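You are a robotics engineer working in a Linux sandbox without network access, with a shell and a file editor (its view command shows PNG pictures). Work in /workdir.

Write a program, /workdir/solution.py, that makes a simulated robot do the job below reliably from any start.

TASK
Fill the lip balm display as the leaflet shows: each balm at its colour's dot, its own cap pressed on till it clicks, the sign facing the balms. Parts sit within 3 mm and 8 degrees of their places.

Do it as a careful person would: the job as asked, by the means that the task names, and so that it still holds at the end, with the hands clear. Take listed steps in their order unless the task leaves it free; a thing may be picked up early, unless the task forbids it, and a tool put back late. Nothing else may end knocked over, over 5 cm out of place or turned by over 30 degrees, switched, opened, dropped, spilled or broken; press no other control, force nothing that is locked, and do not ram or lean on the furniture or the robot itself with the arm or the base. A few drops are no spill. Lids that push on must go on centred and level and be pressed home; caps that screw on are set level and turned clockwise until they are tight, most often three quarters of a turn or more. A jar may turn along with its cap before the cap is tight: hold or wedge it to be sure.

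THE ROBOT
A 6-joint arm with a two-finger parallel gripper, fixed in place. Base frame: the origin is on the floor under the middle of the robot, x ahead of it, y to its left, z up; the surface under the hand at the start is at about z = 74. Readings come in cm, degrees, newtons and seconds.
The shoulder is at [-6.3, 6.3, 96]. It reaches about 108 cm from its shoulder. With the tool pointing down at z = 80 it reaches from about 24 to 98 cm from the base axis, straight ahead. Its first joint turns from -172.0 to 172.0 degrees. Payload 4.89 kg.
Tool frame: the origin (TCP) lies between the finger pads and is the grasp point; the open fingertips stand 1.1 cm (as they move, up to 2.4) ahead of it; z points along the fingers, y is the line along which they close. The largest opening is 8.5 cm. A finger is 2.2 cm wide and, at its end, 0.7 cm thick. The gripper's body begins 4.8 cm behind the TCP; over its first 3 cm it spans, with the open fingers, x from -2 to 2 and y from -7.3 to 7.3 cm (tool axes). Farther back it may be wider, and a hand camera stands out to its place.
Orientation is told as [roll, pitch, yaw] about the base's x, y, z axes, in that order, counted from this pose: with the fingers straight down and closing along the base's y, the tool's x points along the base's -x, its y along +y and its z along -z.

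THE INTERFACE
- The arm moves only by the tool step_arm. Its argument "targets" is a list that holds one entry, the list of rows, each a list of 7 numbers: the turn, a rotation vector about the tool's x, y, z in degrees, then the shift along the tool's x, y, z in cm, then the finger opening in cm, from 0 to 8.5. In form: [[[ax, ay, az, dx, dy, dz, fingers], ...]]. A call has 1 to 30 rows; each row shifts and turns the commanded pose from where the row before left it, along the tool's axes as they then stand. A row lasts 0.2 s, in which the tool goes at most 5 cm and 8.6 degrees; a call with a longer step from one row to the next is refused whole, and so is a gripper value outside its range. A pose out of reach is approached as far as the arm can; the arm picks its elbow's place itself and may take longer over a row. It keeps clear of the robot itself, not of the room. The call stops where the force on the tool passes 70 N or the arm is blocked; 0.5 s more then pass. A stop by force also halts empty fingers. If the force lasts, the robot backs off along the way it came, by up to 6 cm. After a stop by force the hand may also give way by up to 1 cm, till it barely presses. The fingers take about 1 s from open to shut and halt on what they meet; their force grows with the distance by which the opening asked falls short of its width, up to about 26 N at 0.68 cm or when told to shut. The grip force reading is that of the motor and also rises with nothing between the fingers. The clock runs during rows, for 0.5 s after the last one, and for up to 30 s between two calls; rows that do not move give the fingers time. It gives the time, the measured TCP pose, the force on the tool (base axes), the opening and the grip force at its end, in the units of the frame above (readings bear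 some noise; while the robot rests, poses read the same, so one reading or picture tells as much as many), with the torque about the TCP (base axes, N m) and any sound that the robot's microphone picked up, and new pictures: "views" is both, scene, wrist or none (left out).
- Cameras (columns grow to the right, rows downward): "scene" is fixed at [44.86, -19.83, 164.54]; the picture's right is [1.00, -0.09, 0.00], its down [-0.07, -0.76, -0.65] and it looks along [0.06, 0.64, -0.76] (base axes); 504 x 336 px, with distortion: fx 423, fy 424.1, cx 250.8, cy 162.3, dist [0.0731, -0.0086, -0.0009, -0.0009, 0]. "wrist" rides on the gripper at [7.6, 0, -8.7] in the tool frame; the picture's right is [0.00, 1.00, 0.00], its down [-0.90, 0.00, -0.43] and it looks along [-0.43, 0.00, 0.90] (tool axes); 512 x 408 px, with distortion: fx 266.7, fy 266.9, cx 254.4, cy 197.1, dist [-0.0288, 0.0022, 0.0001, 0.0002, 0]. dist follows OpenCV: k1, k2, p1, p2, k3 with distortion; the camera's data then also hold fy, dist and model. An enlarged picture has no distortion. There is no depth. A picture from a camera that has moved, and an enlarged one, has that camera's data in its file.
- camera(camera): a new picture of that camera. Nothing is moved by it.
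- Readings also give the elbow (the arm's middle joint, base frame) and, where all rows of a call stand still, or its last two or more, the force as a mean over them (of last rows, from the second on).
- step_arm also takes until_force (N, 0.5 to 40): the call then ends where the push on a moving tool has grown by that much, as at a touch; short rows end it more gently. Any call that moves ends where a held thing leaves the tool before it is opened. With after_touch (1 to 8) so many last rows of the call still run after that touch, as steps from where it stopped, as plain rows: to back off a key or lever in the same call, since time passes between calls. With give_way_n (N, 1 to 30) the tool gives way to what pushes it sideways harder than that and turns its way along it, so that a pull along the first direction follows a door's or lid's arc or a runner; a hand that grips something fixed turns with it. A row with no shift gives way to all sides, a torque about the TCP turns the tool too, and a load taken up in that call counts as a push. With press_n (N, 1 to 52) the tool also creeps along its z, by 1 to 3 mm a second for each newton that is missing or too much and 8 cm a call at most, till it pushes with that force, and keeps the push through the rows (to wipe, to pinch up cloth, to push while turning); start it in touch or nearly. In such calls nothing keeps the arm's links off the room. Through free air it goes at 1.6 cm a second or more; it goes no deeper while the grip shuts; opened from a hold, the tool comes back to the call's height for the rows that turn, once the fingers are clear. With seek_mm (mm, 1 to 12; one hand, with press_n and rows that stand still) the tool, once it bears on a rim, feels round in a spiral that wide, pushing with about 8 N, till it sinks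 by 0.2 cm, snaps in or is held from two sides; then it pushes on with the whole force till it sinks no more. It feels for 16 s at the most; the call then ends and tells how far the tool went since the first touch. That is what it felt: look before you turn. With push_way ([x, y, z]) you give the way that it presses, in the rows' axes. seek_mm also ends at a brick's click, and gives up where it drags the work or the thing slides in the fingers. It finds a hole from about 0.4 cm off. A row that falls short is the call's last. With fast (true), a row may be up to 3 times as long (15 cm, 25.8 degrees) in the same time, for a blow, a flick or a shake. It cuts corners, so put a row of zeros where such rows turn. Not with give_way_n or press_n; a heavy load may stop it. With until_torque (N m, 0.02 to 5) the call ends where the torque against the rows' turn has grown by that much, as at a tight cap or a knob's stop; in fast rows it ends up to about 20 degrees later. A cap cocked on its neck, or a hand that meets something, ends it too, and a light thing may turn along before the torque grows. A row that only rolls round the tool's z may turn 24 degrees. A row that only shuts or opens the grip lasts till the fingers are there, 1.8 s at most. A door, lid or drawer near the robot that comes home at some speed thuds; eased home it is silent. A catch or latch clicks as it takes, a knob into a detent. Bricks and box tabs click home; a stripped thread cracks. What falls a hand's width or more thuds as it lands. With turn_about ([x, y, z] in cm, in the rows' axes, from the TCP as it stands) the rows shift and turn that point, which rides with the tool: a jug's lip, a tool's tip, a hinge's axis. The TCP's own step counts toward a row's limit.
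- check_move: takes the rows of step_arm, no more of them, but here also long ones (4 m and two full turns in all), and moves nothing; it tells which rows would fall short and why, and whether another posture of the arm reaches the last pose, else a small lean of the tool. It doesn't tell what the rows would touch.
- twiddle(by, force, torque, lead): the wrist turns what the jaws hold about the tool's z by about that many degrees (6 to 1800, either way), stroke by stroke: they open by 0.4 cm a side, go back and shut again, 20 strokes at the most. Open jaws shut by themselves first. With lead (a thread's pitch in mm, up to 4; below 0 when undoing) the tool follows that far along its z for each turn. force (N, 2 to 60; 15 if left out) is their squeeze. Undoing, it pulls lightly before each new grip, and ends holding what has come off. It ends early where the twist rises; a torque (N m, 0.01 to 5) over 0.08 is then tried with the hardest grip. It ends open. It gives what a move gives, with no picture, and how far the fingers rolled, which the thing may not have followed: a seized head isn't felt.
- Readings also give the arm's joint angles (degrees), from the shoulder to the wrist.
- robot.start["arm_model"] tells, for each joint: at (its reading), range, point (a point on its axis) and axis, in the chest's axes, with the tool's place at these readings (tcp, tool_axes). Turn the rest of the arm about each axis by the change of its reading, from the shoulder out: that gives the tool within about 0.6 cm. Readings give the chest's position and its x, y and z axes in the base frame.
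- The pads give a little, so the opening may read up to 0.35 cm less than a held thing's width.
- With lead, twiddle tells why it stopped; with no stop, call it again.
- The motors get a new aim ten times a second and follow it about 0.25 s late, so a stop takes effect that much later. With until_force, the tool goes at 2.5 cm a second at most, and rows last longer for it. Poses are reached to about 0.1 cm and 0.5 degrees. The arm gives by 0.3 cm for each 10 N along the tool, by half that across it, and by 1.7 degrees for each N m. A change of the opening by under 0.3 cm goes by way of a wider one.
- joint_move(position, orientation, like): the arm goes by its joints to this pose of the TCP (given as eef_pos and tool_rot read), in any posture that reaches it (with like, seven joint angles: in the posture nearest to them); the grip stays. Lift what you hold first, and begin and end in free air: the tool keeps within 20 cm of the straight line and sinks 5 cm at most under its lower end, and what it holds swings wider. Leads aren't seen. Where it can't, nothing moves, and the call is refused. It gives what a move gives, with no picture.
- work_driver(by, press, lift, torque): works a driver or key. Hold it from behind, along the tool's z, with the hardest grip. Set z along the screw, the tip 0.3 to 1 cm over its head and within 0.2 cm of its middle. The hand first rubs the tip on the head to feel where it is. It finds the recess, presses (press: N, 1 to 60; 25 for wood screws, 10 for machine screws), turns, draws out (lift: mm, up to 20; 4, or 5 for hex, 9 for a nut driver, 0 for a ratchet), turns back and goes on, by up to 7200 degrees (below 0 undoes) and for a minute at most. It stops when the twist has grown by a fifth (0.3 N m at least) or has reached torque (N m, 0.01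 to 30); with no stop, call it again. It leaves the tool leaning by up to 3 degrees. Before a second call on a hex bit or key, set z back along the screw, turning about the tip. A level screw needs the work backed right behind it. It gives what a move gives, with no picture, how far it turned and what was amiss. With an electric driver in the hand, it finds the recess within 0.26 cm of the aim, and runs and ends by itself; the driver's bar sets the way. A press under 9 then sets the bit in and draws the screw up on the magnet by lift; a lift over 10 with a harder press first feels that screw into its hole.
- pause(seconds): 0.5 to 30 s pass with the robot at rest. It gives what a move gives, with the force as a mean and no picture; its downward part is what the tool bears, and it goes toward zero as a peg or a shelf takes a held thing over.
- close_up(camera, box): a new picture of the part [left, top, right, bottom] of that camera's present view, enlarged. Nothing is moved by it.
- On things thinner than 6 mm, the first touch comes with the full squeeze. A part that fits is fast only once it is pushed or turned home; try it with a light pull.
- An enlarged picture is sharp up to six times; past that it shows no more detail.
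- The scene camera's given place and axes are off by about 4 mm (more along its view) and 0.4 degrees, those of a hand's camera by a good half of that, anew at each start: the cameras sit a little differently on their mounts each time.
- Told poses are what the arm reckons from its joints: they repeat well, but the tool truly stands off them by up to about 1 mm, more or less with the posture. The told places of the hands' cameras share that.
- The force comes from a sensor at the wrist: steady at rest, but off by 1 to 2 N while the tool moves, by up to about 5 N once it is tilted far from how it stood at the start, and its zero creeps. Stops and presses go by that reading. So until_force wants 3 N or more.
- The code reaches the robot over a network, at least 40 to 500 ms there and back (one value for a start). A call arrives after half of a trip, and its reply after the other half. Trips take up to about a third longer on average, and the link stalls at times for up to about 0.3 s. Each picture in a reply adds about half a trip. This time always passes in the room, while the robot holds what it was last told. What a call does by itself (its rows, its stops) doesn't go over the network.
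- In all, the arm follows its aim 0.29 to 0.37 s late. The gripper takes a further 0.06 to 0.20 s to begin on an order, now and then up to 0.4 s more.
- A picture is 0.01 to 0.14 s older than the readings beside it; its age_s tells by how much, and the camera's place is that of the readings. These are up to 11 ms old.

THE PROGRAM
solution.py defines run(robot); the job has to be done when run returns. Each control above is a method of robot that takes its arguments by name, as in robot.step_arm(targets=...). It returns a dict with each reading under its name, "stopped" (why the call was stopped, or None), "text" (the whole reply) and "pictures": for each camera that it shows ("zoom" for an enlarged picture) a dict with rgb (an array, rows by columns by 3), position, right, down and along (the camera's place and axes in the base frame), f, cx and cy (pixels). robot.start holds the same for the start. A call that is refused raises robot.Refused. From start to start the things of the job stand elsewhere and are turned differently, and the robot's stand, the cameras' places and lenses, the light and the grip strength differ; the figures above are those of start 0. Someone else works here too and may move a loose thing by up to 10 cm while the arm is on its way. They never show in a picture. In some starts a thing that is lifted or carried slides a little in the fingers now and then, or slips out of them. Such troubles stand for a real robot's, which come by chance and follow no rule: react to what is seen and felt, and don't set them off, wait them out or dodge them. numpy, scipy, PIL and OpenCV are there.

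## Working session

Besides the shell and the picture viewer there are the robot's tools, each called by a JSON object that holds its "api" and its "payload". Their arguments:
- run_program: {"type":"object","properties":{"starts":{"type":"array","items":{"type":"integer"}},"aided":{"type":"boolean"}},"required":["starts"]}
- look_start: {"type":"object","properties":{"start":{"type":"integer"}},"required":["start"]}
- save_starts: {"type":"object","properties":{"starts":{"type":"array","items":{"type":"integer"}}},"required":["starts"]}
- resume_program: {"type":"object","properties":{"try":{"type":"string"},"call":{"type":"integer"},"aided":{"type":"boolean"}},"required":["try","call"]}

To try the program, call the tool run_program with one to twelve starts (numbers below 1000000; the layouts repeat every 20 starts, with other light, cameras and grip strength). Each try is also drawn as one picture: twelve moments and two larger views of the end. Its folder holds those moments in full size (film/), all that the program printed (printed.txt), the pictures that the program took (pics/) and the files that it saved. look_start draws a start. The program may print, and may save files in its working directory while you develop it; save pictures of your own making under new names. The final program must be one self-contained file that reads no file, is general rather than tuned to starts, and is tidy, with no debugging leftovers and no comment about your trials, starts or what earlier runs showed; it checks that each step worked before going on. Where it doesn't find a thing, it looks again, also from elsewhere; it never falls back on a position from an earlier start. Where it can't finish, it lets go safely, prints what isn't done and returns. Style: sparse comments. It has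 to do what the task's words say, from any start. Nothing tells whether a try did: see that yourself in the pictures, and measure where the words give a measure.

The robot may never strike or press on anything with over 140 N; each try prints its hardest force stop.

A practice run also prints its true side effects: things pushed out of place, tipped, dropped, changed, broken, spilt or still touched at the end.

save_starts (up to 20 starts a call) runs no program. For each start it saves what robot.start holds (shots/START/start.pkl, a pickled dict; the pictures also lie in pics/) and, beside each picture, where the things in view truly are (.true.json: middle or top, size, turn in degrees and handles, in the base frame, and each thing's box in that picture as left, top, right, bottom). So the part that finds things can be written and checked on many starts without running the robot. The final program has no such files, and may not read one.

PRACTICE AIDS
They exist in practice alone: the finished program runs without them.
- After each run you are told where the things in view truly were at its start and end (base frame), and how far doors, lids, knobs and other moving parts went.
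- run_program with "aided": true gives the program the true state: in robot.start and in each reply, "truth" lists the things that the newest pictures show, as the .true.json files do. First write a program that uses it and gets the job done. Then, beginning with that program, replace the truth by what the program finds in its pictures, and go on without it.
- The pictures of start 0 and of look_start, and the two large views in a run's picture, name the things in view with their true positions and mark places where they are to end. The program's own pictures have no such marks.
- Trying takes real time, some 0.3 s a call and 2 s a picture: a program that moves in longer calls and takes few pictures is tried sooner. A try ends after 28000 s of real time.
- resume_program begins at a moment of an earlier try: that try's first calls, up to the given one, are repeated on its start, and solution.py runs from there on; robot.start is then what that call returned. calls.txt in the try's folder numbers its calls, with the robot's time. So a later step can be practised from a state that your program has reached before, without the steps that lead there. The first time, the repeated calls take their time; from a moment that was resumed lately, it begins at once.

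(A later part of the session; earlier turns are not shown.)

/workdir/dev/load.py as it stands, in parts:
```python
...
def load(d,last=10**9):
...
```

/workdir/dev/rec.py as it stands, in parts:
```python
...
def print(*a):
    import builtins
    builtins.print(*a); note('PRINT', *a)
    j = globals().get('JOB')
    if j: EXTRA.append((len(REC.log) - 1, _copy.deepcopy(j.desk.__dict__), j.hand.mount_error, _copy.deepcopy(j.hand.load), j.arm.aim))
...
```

```bash
cd /workdir && sed -n 274,292p runs/028_start93/calls.txt; cat dev/p3_arm.py dev/p8_job.py
```

```text
274 549.6 s camera
275 552.2 s step_arm
276 553.2 s step_arm
277 554.3 s step_arm
278 554.5 s camera
279 555.7 s step_arm
280 556.7 s step_arm
281 557.7 s step_arm
282 557.9 s camera
283 559.1 s step_arm
284 560.1 s step_arm
285 561.2 s step_arm
286 561.4 s camera
287 575.1 s step_arm
288 576.8 s step_arm
289 578.8 s step_arm
290 582.1 s step_arm
291 583.3 s step_arm
292 583.5 s close_up


# ---------------------------------------------------------------- the arm

# How far the arm yields to each newton.
GIVE = .035


class Kinematics:
    """The elbow-up, wrist-down posture of the arm, with sizes from the robot's own model."""

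    def __init__(self, start):
        model = start['arm_model']
        points = np.array(model['point']) + start['chest position']
        side = unit(model['axis'][1])
        flat = points - np.outer(points @ side, side)
        self.base, self.side_step = points[0], (points[6] - points[0]) @ side
        self.upper, self.fore = norm(flat[3] - flat[1]), norm(flat[4] - flat[3])
        axis = unit(model['axis'][5])
        self.wrist_step = abs((points[6] - points[5]) @ axis)
        wrist = points[5] + axis * ((points[6] - points[5]) @ axis)
        self.hand = norm(np.array(model['tcp']) + start['chest position'] - wrist)

    def solve(self, T):
        """The last joint's angle, balls that fill the arm and the first joint's angle; None out of reach."""
        wrist = T[:3, 3] - self.hand * T[:3, 2]
        offset = wrist - self.base
        if norm(offset[:2]) < 27:
            return None
        slew = np.arctan2(offset[1], offset[0]) - np.arcsin(self.side_step / norm(offset[:2]))
        out, side = np.array([np.cos(slew), np.sin(slew), 0]), np.array([-np.sin(slew), np.cos(slew), 0])
        link = unit(np.cross(T[:3, 2], side))
        bend = wrist - self.wrist_step * link
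        end = bend - (self.side_step - .7) * side
        reach = np.array([(end - self.base) @ out, end[2] - self.base[2]])
        span = norm(reach)
        if not 22 < span < self.upper + self.fore - 1. or abs(T[:3, 2] @ side) > .9:
            return None
        lift = np.arctan2(reach[1], reach[0]) + np.arccos(
            (self.upper ** 2 + span ** 2 - self.fore ** 2) / (2 * self.upper * span))
        elbow = self.base + self.upper * (np.cos(lift) * out + np.sin(lift) * Z)
        roll = np.degrees(np.arctan2(link @ T[:3, 1], -link @ T[:3, 0]))
        fold = wrap(np.degrees(np.arctan2(-(end - elbow)[2], (end - elbow) @ out) + np.arctan2(link[2], link @ out)))
        if abs(roll) > 168 or fold > 125:
            return None
        middles = np.vstack([wrist, bend, (bend + end) / 2, np.linspace(end, elbow, 6)])
        return roll, np.column_stack([middles, np.full(len(middles), 7.)]), np.degrees(slew)


class Arm:
    """Moves the hand along straight lines and keeps track of the commanded pose."""

    def __init__(self, robot):
        self.robot, self.reading = robot, robot.start
        self.kinematics = Kinematics(robot.start)
        self.aim, self.opening = self.pose, 8.5
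        self.sounds = []

    @property
    def pose(self):
        roll, pitch, yaw = self.reading['tool_rot']
        return pose(self.reading['eef_pos'], tool_axes(yaw, -pitch, roll))

    @property
    def width(self):
        return self.reading['width']

    @property
    def force(self):
        return np.array(self.reading.get('mean force', self.reading['force']))

    def angles(self, T):
        """Yaw, tilt and roll, with the yaw on the turn that the last joint can reach."""
        angles, solved = tool_angles(T), self.kinematics.solve(T)
        near = heading(T[:3, 3]) - 12 if solved is None else solved[2] - solved[0]
        angles[0] = near + wrap(angles[0] - near)
        return angles

    def between(self, start, goal, shares):
        first, last = self.angles(start), self.angles(goal)
        if np.allclose(start[:3, :3], goal[:3, :3], atol=1e-6):
            last = first
        return [pose(start[:3, 3] + s * (goal[:3, 3] - start[:3, 3]), tool_axes(*(first + s * (last - first))))
                for s in shares]

    def steps_needed(self, start, goal, stride, degrees):
        same = np.allclose(start[:3, :3], goal[:3, :3], atol=1e-6)
        turned = 0 if same else norm(self.angles(goal) - self.angles(start))
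        return max(1, int(np.ceil(max(norm(goal[:3, 3] - start[:3, 3]) / stride, turned / degrees))))

    def send(self, rows, **options):
        self.reading = self.robot.step_arm(targets=[[[float(v) for v in row] for row in rows]], **options)
        if self.reading.get('heard'):
            self.sounds.append(str(self.reading['heard']))
        stopped = self.reading['stopped']
        if stopped and 'until_force' in options:
            self.take_bearings()
        elif stopped or norm((self.pose - self.aim)[:3, 3]) > .8:
            self.aim = self.pose
        return stopped

    def take_bearings(self, offset=0.):
        """Sets the commanded position by the measured one."""
        self.aim = pose(self.pose[:3, 3] + offset, self.aim[:3, :3])

    def line(self, goal, stride=4., **options):
        """Goes straight to goal, gently at both ends; returns why it stopped short, or None."""
        count = self.steps_needed(self.aim, goal, stride, 1.8 * stride if stride > 1 else 3.)
        paces = np.ones(count) if count < 3 or stride < 1 else np.r_[.3, .7, np.ones(count - 1), .7, .3]
        poses = [self.aim] + self.between(self.aim, goal, np.cumsum(paces) / paces.sum())
        for first in range(0, len(paces), 29):
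            chain = poses[first:first + 30]
            steps = [inverse(a) @ b for a, b in zip(chain, chain[1:])]
            rows = [[*Rotation.from_matrix(s[:3, :3]).as_rotvec(degrees=True).round(5), *s[:3, 3], self.opening]
                    for s in steps]
            self.aim = chain[-1]
            stopped = self.send(rows + [[0, 0, 0, 0, 0, 0, self.opening]], **options)
            if stopped:
                return stopped
        return None

    def seek(self, way, force):
        """Feels round for an opening while pressing along way."""
        stopped = self.send([[0, 0, 0, 0, 0, 0, self.opening]] * 3, press_n=force, seek_mm=4,
                            push_way=[float(v) for v in way @ self.aim[:3, :3]])
        self.take_bearings(0 if stopped else GIVE * force * way)

    def grip(self, opening):
        if opening != self.opening:
            self.opening = opening
            self.send([[0, 0, 0, 0, 0, 0, opening]])


# ---------------------------------------------------------------- the job

MOST_TRIES = 12


class Job:
    def __init__(self, robot):
        self.desk = Desk()
        self.hand = Hand(robot, self.desk)
        self.arm, self.eyes, self.planner = self.hand.arm, Eyes(self.hand), Planner(self.hand)
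        self.tries, self.misses, self.last_at, self.taken_at = Counter(), Counter(), {}, None

    def has_grip(self):
        return self.arm.width > .6 * THICKNESS[self.hand.holding[0]]

    def feel(self, goal, force, stride=.08):
        """Creeps toward goal until it meets this force; returns whether it did."""
        stopped = self.arm.line(goal, stride, until_force=force)
        note('feel', bool(stopped), (goal - self.arm.pose)[:3, 3], self.arm.force)
        if self.hand.load and not self.has_grip():
            raise Trouble(f'the {name_of(self.hand.holding)} has slipped out')
        return bool(stopped)

    def choose_grasp(self, part):
        """The best grasp from which the part can be fitted or set more upright; failing that, be left elsewhere."""
        T, fallback = self.desk.loose[part], None
        for grasp in islice(self.planner.grasps(part, T), 60 if part == SIGN else 30):
            held = in_hand(grasp.pose, T, part[0])
            fits = next(self.planner.fittings(part, held), None) is not None
            rest = None if fits or (fallback and T[2, 2] > .5) else next(self.planner.rests(part, held), None)
            start = shifted(grasp.pose, self.planner.lead_in(part, grasp.pose))
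            if (fits or rest is not None) and self.hand.route(start):
                if fits or (rest @ held)[2, 2] > T[2, 2] + .5:
                    return grasp
                fallback = fallback or grasp
        return fallback

    def go_before(self, part, grasp):
        note('grasp', part, tool_angles(grasp.pose), grasp.opening)
        self.arm.grip(min(grasp.opening, 3.6))
        self.hand.travel(shifted(grasp.pose, self.planner.lead_in(part, grasp.pose)))
        self.arm.grip(grasp.opening)

    def approach(self, part):
        """Brings the open hand over a balm or cap; returns the grasp, corrected by a last look."""
        desk, eyes, kind = self.desk, self.eyes, part[0]
        if part not in desk.loose and not eyes.search(part, self.last_at.get(part)):
            self.tries[part] += 3
            raise Trouble(f'the {name_of(part)} is not to be seen')
        self.last_at[part] = desk.loose[part]
        self.arm.grip(3.2)
        for _ in range(4):
            if abs(desk.loose[part][2, 2]) < .998 and part not in eyes.ends_known:
                eyes.inspect(part)
            before, grasp = desk.loose[part], self.choose_grasp(part)
            if grasp is None:
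                raise Trouble(f'no way to take the {name_of(part)}')
            self.go_before(part, grasp)
            eyes.examine(part)
            now = desk.loose[part]
            grasp = grasp._replace(pose=shifted(grasp.pose, middle_of(kind, now) - middle_of(kind, before)))
            if (now[:3, 2] @ before[:3, 2] > 0 and is_same(kind, now, before, 1.2, 10 if kind == 'cap' else 6)
                    and self.planner.grasp_cost(part, grasp) is not None):
                return grasp
        raise Trouble(f'the {name_of(part)} does not look the same twice')

    def approach_sign(self):
        """Brings the open hand before an edge of the sign, and returns the grasp."""
        for _ in range(3):
            self.arm.grip(3.2)
            if not self.eyes.read_sign():
                if not self.eyes.find_sign(self.last_at.get(SIGN, self.desk.mat @ SIGN_HOME)):
                    self.tries[SIGN] += 3
                    raise Trouble('the sign is not to be seen')
                self.arm.grip(3.2)
                self.misses[SIGN] = 0 if self.eyes.read_sign() else 2
            self.last_at[SIGN] = self.desk.loose[SIGN]
            grasp = self.choose_grasp(SIGN)
            if grasp:
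                self.go_before(SIGN, grasp)
                return grasp
            self.drag_sign()
        raise Trouble('no way to take the sign')

    def drag_sign(self):
        """Slides a lying sign with the fingertips until it overhangs the desk's edge."""
        hand, arm, T = self.hand, self.arm, self.desk.loose[SIGN]
        arm.grip(DRAG_OPENING)
        corners = next((c for c in self.planner.drags(T) if hand.route(shifted(c[0], 5 * Z))), None)
        if corners is None or abs(T[2, 1]) < .7:
            raise Trouble('no way to take the sign')
        hand.travel(shifted(corners[0], 5 * Z))
        note('drag', *[apply(inverse(self.desk.mat), c[:3, 3]) for c in corners], tool_angles(corners[0]), tool_angles(corners[-1]))
        del self.desk.loose[SIGN]
        if self.feel(shifted(corners[0], -1.5 * Z), 4, .3):
            for corner in corners:
                hand.move(pose((*corner[:2, 3], arm.aim[2, 3]), corner[:3, :3]), 1., press_n=6)
                arm.take_bearings()
                note('dragged', arm.force, (arm.pose - corner)[:3, 3])
                self.last_at[SIGN] = corner @ inverse(corners[0]) @ T
        hand.rise(6)

    def grasp(self, part):
        """Closes the fingers on the part; returns the pose that it had."""
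        hand, arm, kind = self.hand, self.arm, part[0]
        grasp = self.approach_sign() if part == SIGN else self.approach(part)
        lead = self.planner.lead_in(part, grasp.pose)
        hand.move(shifted(grasp.pose, lead - unit(lead)))
        hand.move(shifted(grasp.pose, .5 * unit(lead)), .5, until_force=6)
        if self.feel(grasp.pose, 4, .1):
            hand.rise(.15)
        T = self.desk.loose.pop(part)
        held = in_hand(arm.pose, T, kind)
        self.eyes.forget(part)
        for tool in grasp.lift:
            hand.move(tool, .5, until_force=8)
        arm.grip(0.)
        note('gripped', arm.width, arm.force)
        if arm.width < .15 or not -.4 < arm.width - (LENGTH if is_endwise(held) else THICKNESS)[kind] < .45:
            arm.grip(grasp.opening)
            raise Trouble(f'the {name_of(part)} is not between the fingers')
        hand.load, self.taken_at = (part, held), arm.aim
        self.eyes.measure_load(supported=True)
        return T

    def let_go(self, room):
        """Opens the fingers by this much; returns the pose that the part had."""
        (part, held), self.hand.load = self.hand.load, None
        T = self.arm.pose @ held
        self.last_at[part], self.misses[part] = T, 0
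        self.arm.grip(round(min(self.arm.width + room, 8.5), 1))
        return T

    def stand_sign(self):
        """Leaves the sign loosely in the slot, to be measured there and taken anew."""
        hand, lead = self.hand, (TRAVEL['sign'] + HOVER + .8) * Z
        self.eyes.measure_load()
        above = hand.travel_to_first(shifted(T, lead) for T in self.planner.stands(hand.load[1]))
        if above is None:
            raise Trouble('no way to the slot')
        note('stand', tool_angles(above))
        T = shifted(above, -lead) @ hand.load[1]
        self.insert(SIGN, shifted(above, -lead))
        del self.desk.fitted[SIGN]
        stands = [stand for _, stand in slot_poses(self.desk, STANDS)]
        self.desk.loose[SIGN] = self.last_at[SIGN] = min(stands, key=lambda stand: np.square(stand - T)[:3, :3].sum())

    def set_down(self):
        hand, (part, held) = self.hand, self.hand.load
        above = hand.travel_to_first(shifted(T, 2.5 * Z) for T in self.planner.rests(part, held))
        if above is None:
            raise Trouble(f'no place to leave the {name_of(part)}')
        note('rest', tool_angles(above))
        if not self.feel(shifted(above, -1.1 * Z), 4, .3):
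            self.feel(shifted(above, -3.2 * Z), 3)
        hand.rise(.05)
        self.desk.loose[part] = resting(part[0], self.let_go(1.6), self.desk.height)
        hand.rise(6)

    def line_up(self, part):
        """Holds the part over its place, as both are seen from there; returns the tool's pose for seating it."""
        hand, arm, desk = self.hand, self.arm, self.desk
        rise = TRAVEL[part[0]] + HOVER
        for _ in range(4):
            hovers = (shifted(T, rise * desk.block[:3, 2]) for T in self.planner.fittings(*hand.load))
            if hand.travel_to_first(hovers) is None:
                return None
            for _ in range(3):
                if not self.has_grip():
                    raise Trouble(f'the {name_of(part)} has slipped out')
                if self.eyes.measure_load() > .6:
                    return None
                if not self.eyes.measure_place(part):
                    break
                goal, now = desk.block @ desk.home(part), arm.pose @ hand.load[1]
                change = goal[:3, :3] @ now[:3, :3].T if part == SIGN else swing(now[:3, 2], goal[:3, 2])
                skew = np.degrees(Rotation.from_matrix(change).magnitude())
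                aside = norm(apply(inverse(goal), now[:3, 3])[:2])
                note('line up', skew, apply(inverse(goal), now[:3, 3]) - rise * Z)
                if skew < (.5 if part == SIGN else 2.5) and aside < .6:
                    return shifted(arm.aim, (goal - now)[:3, 3])
                if skew > 8 or aside > 1.5:
                    break
                axes = change @ arm.aim[:3, :3]
                hand.move(pose(apply(goal, rise * Z) - axes @ hand.load[1][:3, 3], axes), 1.)
        self.misses[part] += 1
        raise Trouble(f'the {name_of(part)} will not line up')

    def push_home(self, part, seat, up):
        """Pushes the held part down until it bears or, if it is a cap, clicks."""
        is_cap = part[0] == 'cap'
        self.feel(shifted(seat, (-1.3 if is_cap else -.7) * up), 15 if is_cap else 5)
        if is_cap and not self.arm.sounds:
            self.feel(shifted(self.arm.aim, -1.2 * up), 22)

    def release(self, part, up):
        hand, arm = self.hand, self.arm
        hand.move(shifted(arm.aim, up * GIVE * max(arm.force @ up, 0)))
        self.let_go(.9)
        self.desk.fitted[part] = self.desk.home(part)
        hand.move(shifted(arm.aim, 5 * up), 1.5)
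        if part != SIGN:
            self.eyes.check_fitted(part, [self.eyes.part_picture(part)])

    def insert(self, part, seat):
        hand, arm, kind = self.hand, self.arm, part[0]
        up, mouth = (self.desk.block @ self.desk.home(part))[:3, 2], TRAVEL[kind]

        def at(height):
            return shifted(seat, height * up)

        def height():
            return (arm.pose - seat)[:3, 3] @ up

        arm.sounds.clear()
        hand.move(at(max(height(), mouth + .8)), 1.)
        if self.feel(at(mouth + .4), 5, .3) or self.feel(at(.6), 8):
            arm.seek(-up, 9)
            note('sought', height(), arm.reading['stopped'], (arm.pose - at(height()))[:3, 3])
            seat = shifted(seat, (arm.pose - at(height()))[:3, 3])
        if height() < mouth - .4:
            self.push_home(part, seat, up)
        note('seated', height(), arm.force, arm.sounds)
        if not (arm.sounds if kind == 'cap' else height() < mouth - .7):
            self.misses[part] += 1
            hand.move(at(height() + mouth + HOVER), 1.)
            raise Trouble(f'the {name_of(part)} does not go home')
        self.release(part, up)

    def advance(self, part):
        """Takes the part one step on: into its place, or onto the desk where it is easier to take."""
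        desk, hand = self.desk, self.hand
        if not hand.load:
            T = self.grasp(part)
            if desk.is_home(part, T):
                self.arm.sounds.clear()
                self.push_home(part, self.arm.aim, T[:3, 2])
                self.release(part, T[:3, 2])
                return
            hand.rise(4.5 if is_upright(T) else 3)
        seat = self.line_up(part) if desk.has_home(part) and self.misses[part] < 2 else None
        if seat is not None:
            self.insert(part, seat)
        elif part == SIGN:
            self.stand_sign()
        else:
            self.set_down()

    def check_display(self):
        views = self.eyes.sign_pictures(self.desk.block @ self.desk.home(SIGN))
        self.eyes.find_block(views)
        for part in list(self.desk.fitted):
            self.eyes.check_fitted(part, views)

    def put_back(self):
        """Returns the load to where it was taken from."""
        self.hand.travel(shifted(self.taken_at, 5 * Z))
        self.feel(self.taken_at, 5, .3)
        part = self.hand.holding
        self.desk.loose[part] = self.let_go(1.6)
        self.hand.rise(6)

    def recover(self):
        """Raises the hand, and notes whether it still holds its load."""
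        hand = self.hand
        if hand.load and not self.has_grip():
            self.last_at[hand.holding], hand.load = self.arm.pose @ hand.load[1], None
        if self.desk.mat is not None:
            self.arm.line(hand.over(self.arm.aim, 9), 1.5)

    def attempt(self, step, *arguments):
        try:
            step(*arguments)
            return True
        except Exception as trouble:
            note('TRACE', '' if isinstance(trouble, Trouble) else __import__('traceback').format_exc())
            print(f'setback: {trouble}')
            self.recover()
            return False

    def next_part(self):
        """Balms come first, then caps, then the sign; of each kind, those that stand and have given no trouble."""
        desk, tries = self.desk, self.tries
        left = [part for part in PARTS if part not in desk.fitted and desk.has_home(part) and tries[part] < MOST_TRIES]
        due = [part for part in left if part[0] == left[0][0]]
        return min(due, default=None, key=lambda p: (tries[p] // 3, p in desk.loose and not is_upright(desk.loose[p])))

    def work(self):
        """Returns whether the display was seen to be as the desk's notes have it."""
        if not any(self.attempt(self.eyes.survey) for _ in range(3)):
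            return False
        tries = self.tries
        while tries[None] < 5:
            part = self.hand.holding or self.next_part()
            tries[part] += 1
            if part is None:
                if self.attempt(self.check_display):
                    return True
            elif tries[part] <= MOST_TRIES:
                self.attempt(self.advance, part)
            elif not self.attempt(self.put_back) and tries[part] > MOST_TRIES + 2:
                self.lower_and_let_go()
        return False

    def lower_and_let_go(self):
        arm = self.arm
        arm.line(shifted(arm.aim, (self.desk.height - self.hand.lowest(arm.aim)) * Z), .4, until_force=5)
        self.let_go(1.6)
        self.recover()


def run(robot):
    job = Job(robot)
    checked = job.work()
    job.recover()
    left = [name_of(part) for part in PARTS if part not in job.desk.fitted]
    if left:
        print('not done: ' + ', '.join(left))
    else:
        print('the display is filled' if checked else 'all parts are placed, but the last check did not work')
```

```bash
cd /workdir && python3 -c "
from PIL import Image
import glob
fs=['276_zoom','281_zoom','287_wrist','289_wrist','291_wrist','293_wrist']
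ims=[Image.open('runs/028_start93/pics/%s.png'%f).convert('RGB').resize((512,408)) for f in fs]
W=Image.new('RGB',(1536,816))
for i,m in enumerate(ims): W.paste(m,((i%3)*512,(i//3)*408))
W.save('/tmp/m93.png')
import json
for f in fs: print(f, json.load(open('runs/028_start93/pics/%s.json'%f))['position'])
"
```

```text
276_zoom [69.48, 8.7, 93.48]
281_zoom [69.38, 8.68, 85.49]
287_wrist [11.45, 52.14, 108.44]
289_wrist [28.39, 35.16, 108.52]
291_wrist [45.38, 18.18, 108.61]
293_wrist [62.35, 1.16, 108.68]
```

View /tmp/m93.png

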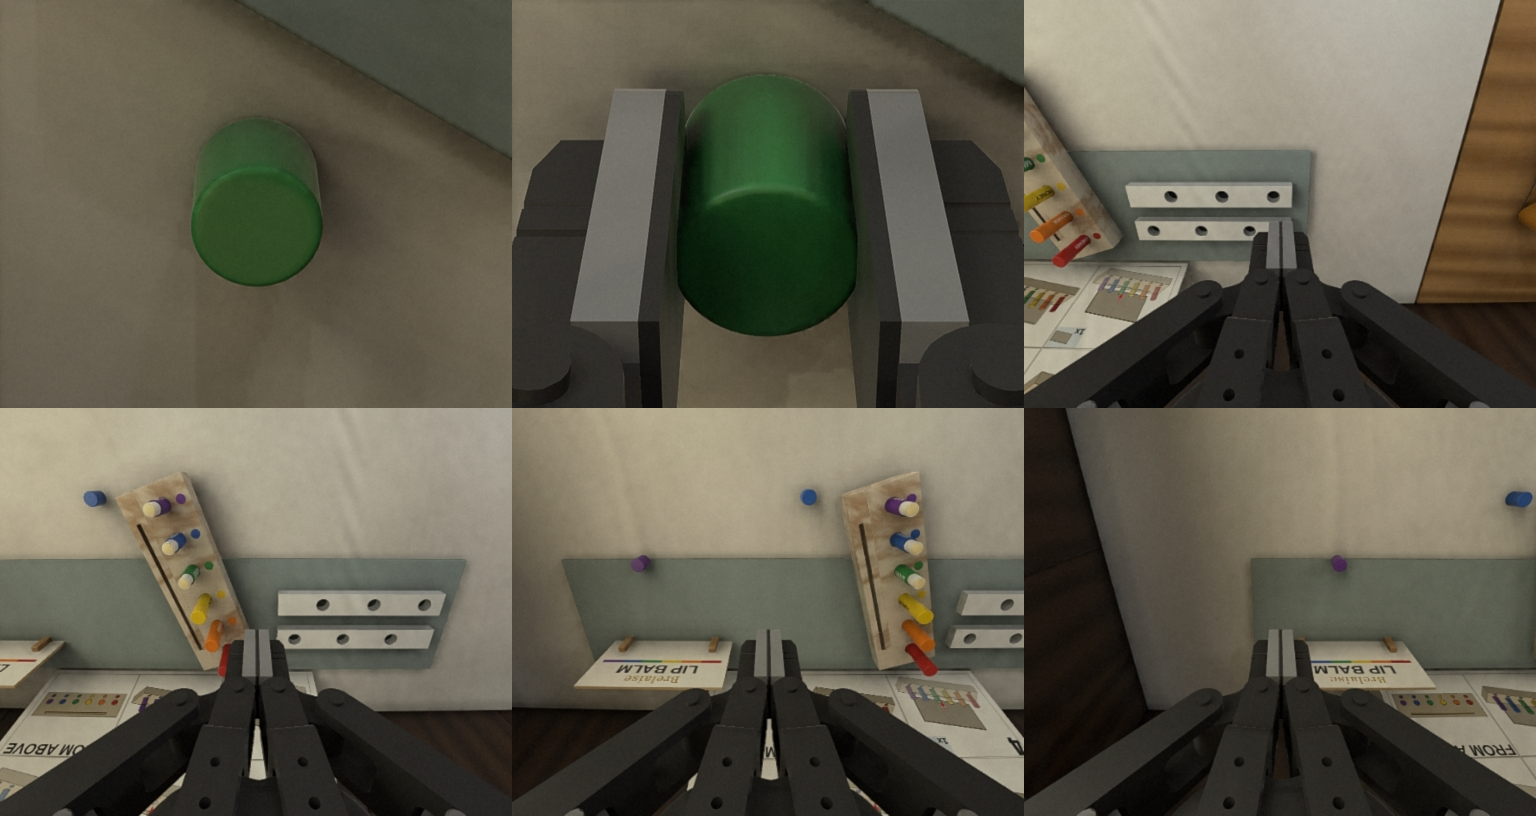

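```bash
cd /workdir && ls runs/028_start87/film && python3 -c "
from PIL import Image, ImageDraw
import glob,re
W=Image.new('RGB',(1600,1200))
for i,s in enumerate(range(87,99)):
    fs=sorted(glob.glob('runs/028_start%d/pics/*_zoom.png'%s)+glob.glob('runs/028_start%d/pics/*_wrist.png'%s), key=lambda f:int(re.findall(r'(\d+)_\w+\.png',f)[0]))
    m=Image.open(fs[-1]).convert('RGB'); m.thumbnail((400,400))
    ImageDraw.Draw(m).text((4,4),str(s),fill=(255,255,0))
    W.paste(m,((i%4)*400,(i//4)*400))
W.save('/tmp/ends.png')
"
grep -n -E "note\(|truth|open\(|traceback|pickle|start [0-9]|TODO|debug" solution.py; python3 -m pyflakes solution.py 2>/dev/null; python3 -c "import ast;ast.parse(open('solution.py').read());print('ok')"; cmp solution.py runs/028_start98/solution.py && echo identical_to_tried; grep -n "#" solution.py | cut -c1-170
```

```text
00_0s.png
01_38s.png
02_80s.png
03_112s.png
04_143s.png
05_185s.png
06_247s.png
07_309s.png
08_387s.png
09_481s.png
10_628s.png
11_769s.png
ok
identical_to_tried
11:# Lengths are in cm, angles in degrees, forces in N.
13:# Middle hue, half width in hue, least saturation.
17:# Round parts as (from, to, radius, is it coloured), from the foot up.
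24:# The block's frame lies in the middle of its top, with x from the red dot to the purple one.
46:# ---------------------------------------------------------------- geometry
168:# ---------------------------------------------------------------- shapes
185:# The sign's rims, the top one first; each has its z pointing outward.
190:# The fixed things, in the mat's frame: x along the desk, y toward the wall, z from the desk's top.
262:# ---------------------------------------------------------------- pictures
371:# ---------------------------------------------------------------- fitting shapes to edges
515:# ---------------------------------------------------------------- the arm
517:# How far the arm yields to each newton.
646:# ---------------------------------------------------------------- the desk and moving about it
767:        # Loads travel low, so that they do not fall far.
841:# ---------------------------------------------------------------- finding things
980:    # Lettering hides part of a balm's colour.
1138:    # Where the print does not tell its top, it has most likely toppled about its long edge.
1143:# ---------------------------------------------------------------- choosing grasps and places
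1145:# The hand goes through the poses of lift before the fingers close.
1148:# Where the fingertips come to lie, from the part's foot.
1151:# How far each part goes in past its mouth, and how high over that it is lined up.
1155:# The camera would meet the desk beyond this tilt; a squat cap rights itself from what is left.
1158:# Turns and places at which the sign stays in the slot, and those from which it tips over into one of them.
1218:        # Where it lies against something, it is taken by its ends or askew, to be laid down in the open.
1398:# ---------------------------------------------------------------- looking
1401:# Sweeps over the desk: where to look, in the mat's frame, and how the hand is turned from facing the wall.
1670:            # One picture hardly tells a slide along its line of sight, so one to the side needs clear proof.
1725:# ---------------------------------------------------------------- the job
```

View /tmp/ends.png

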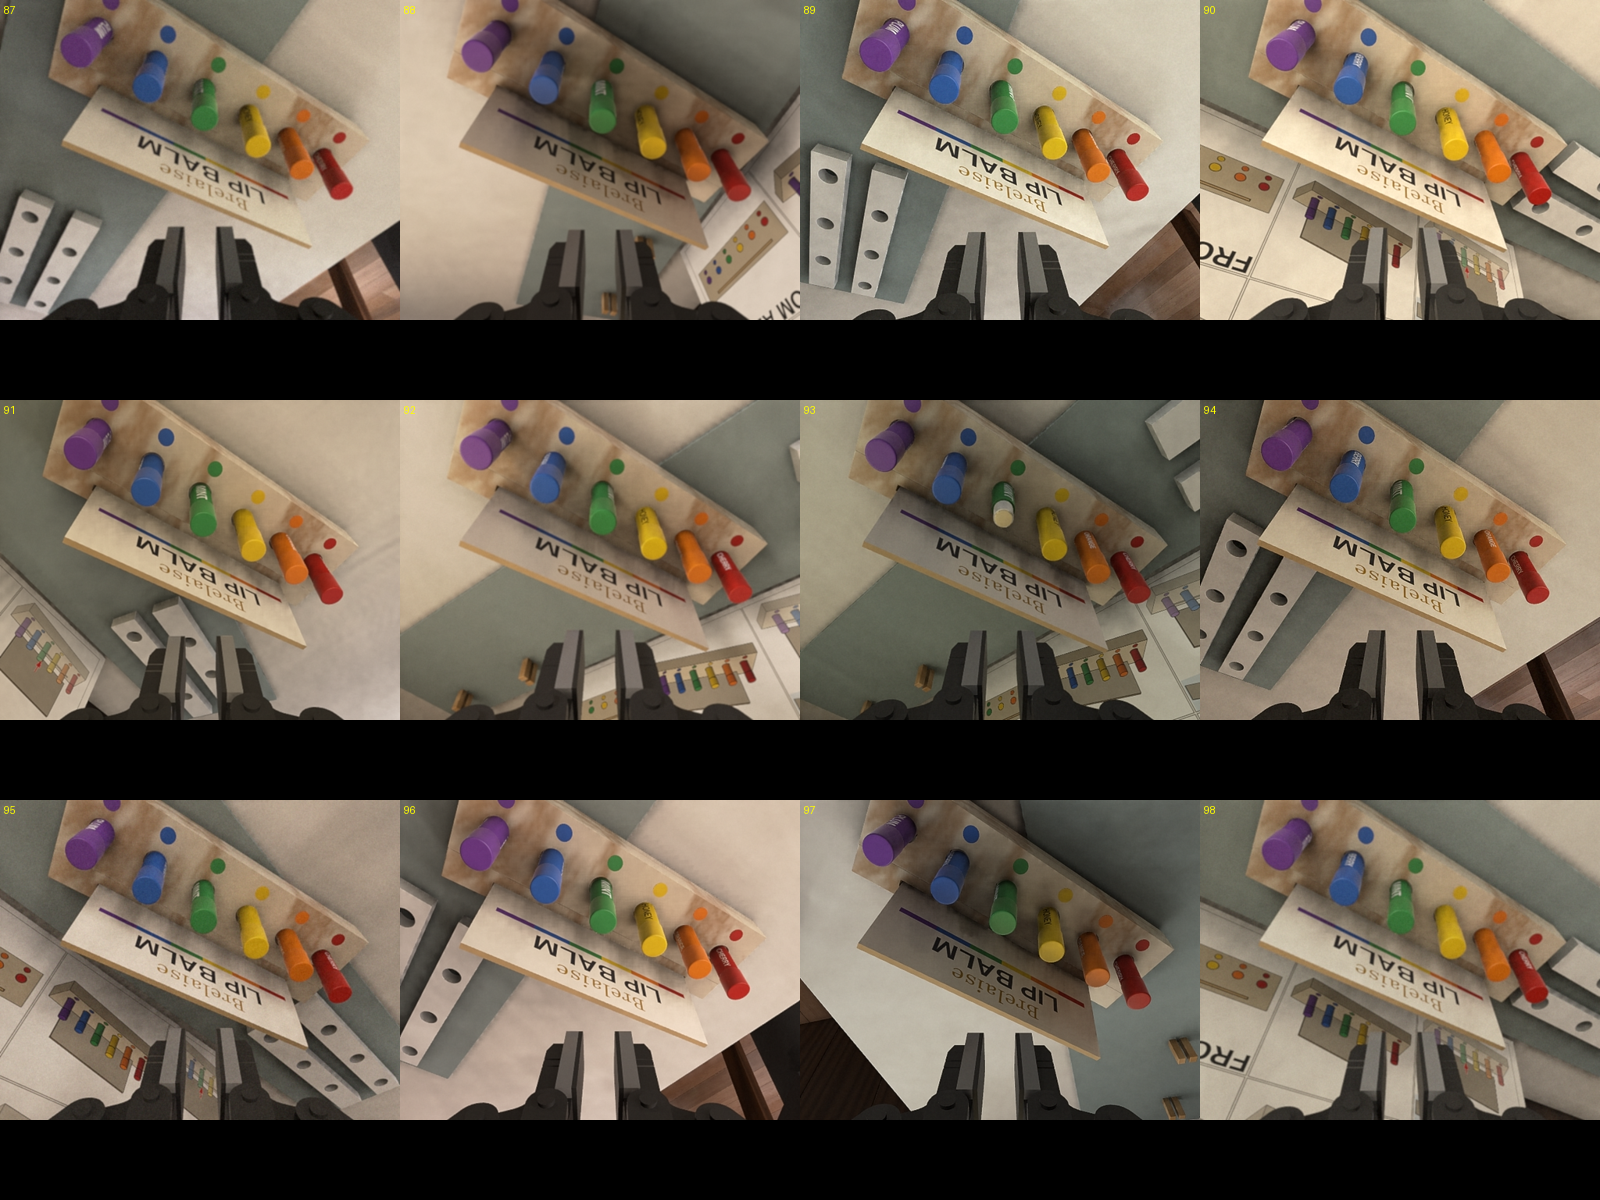

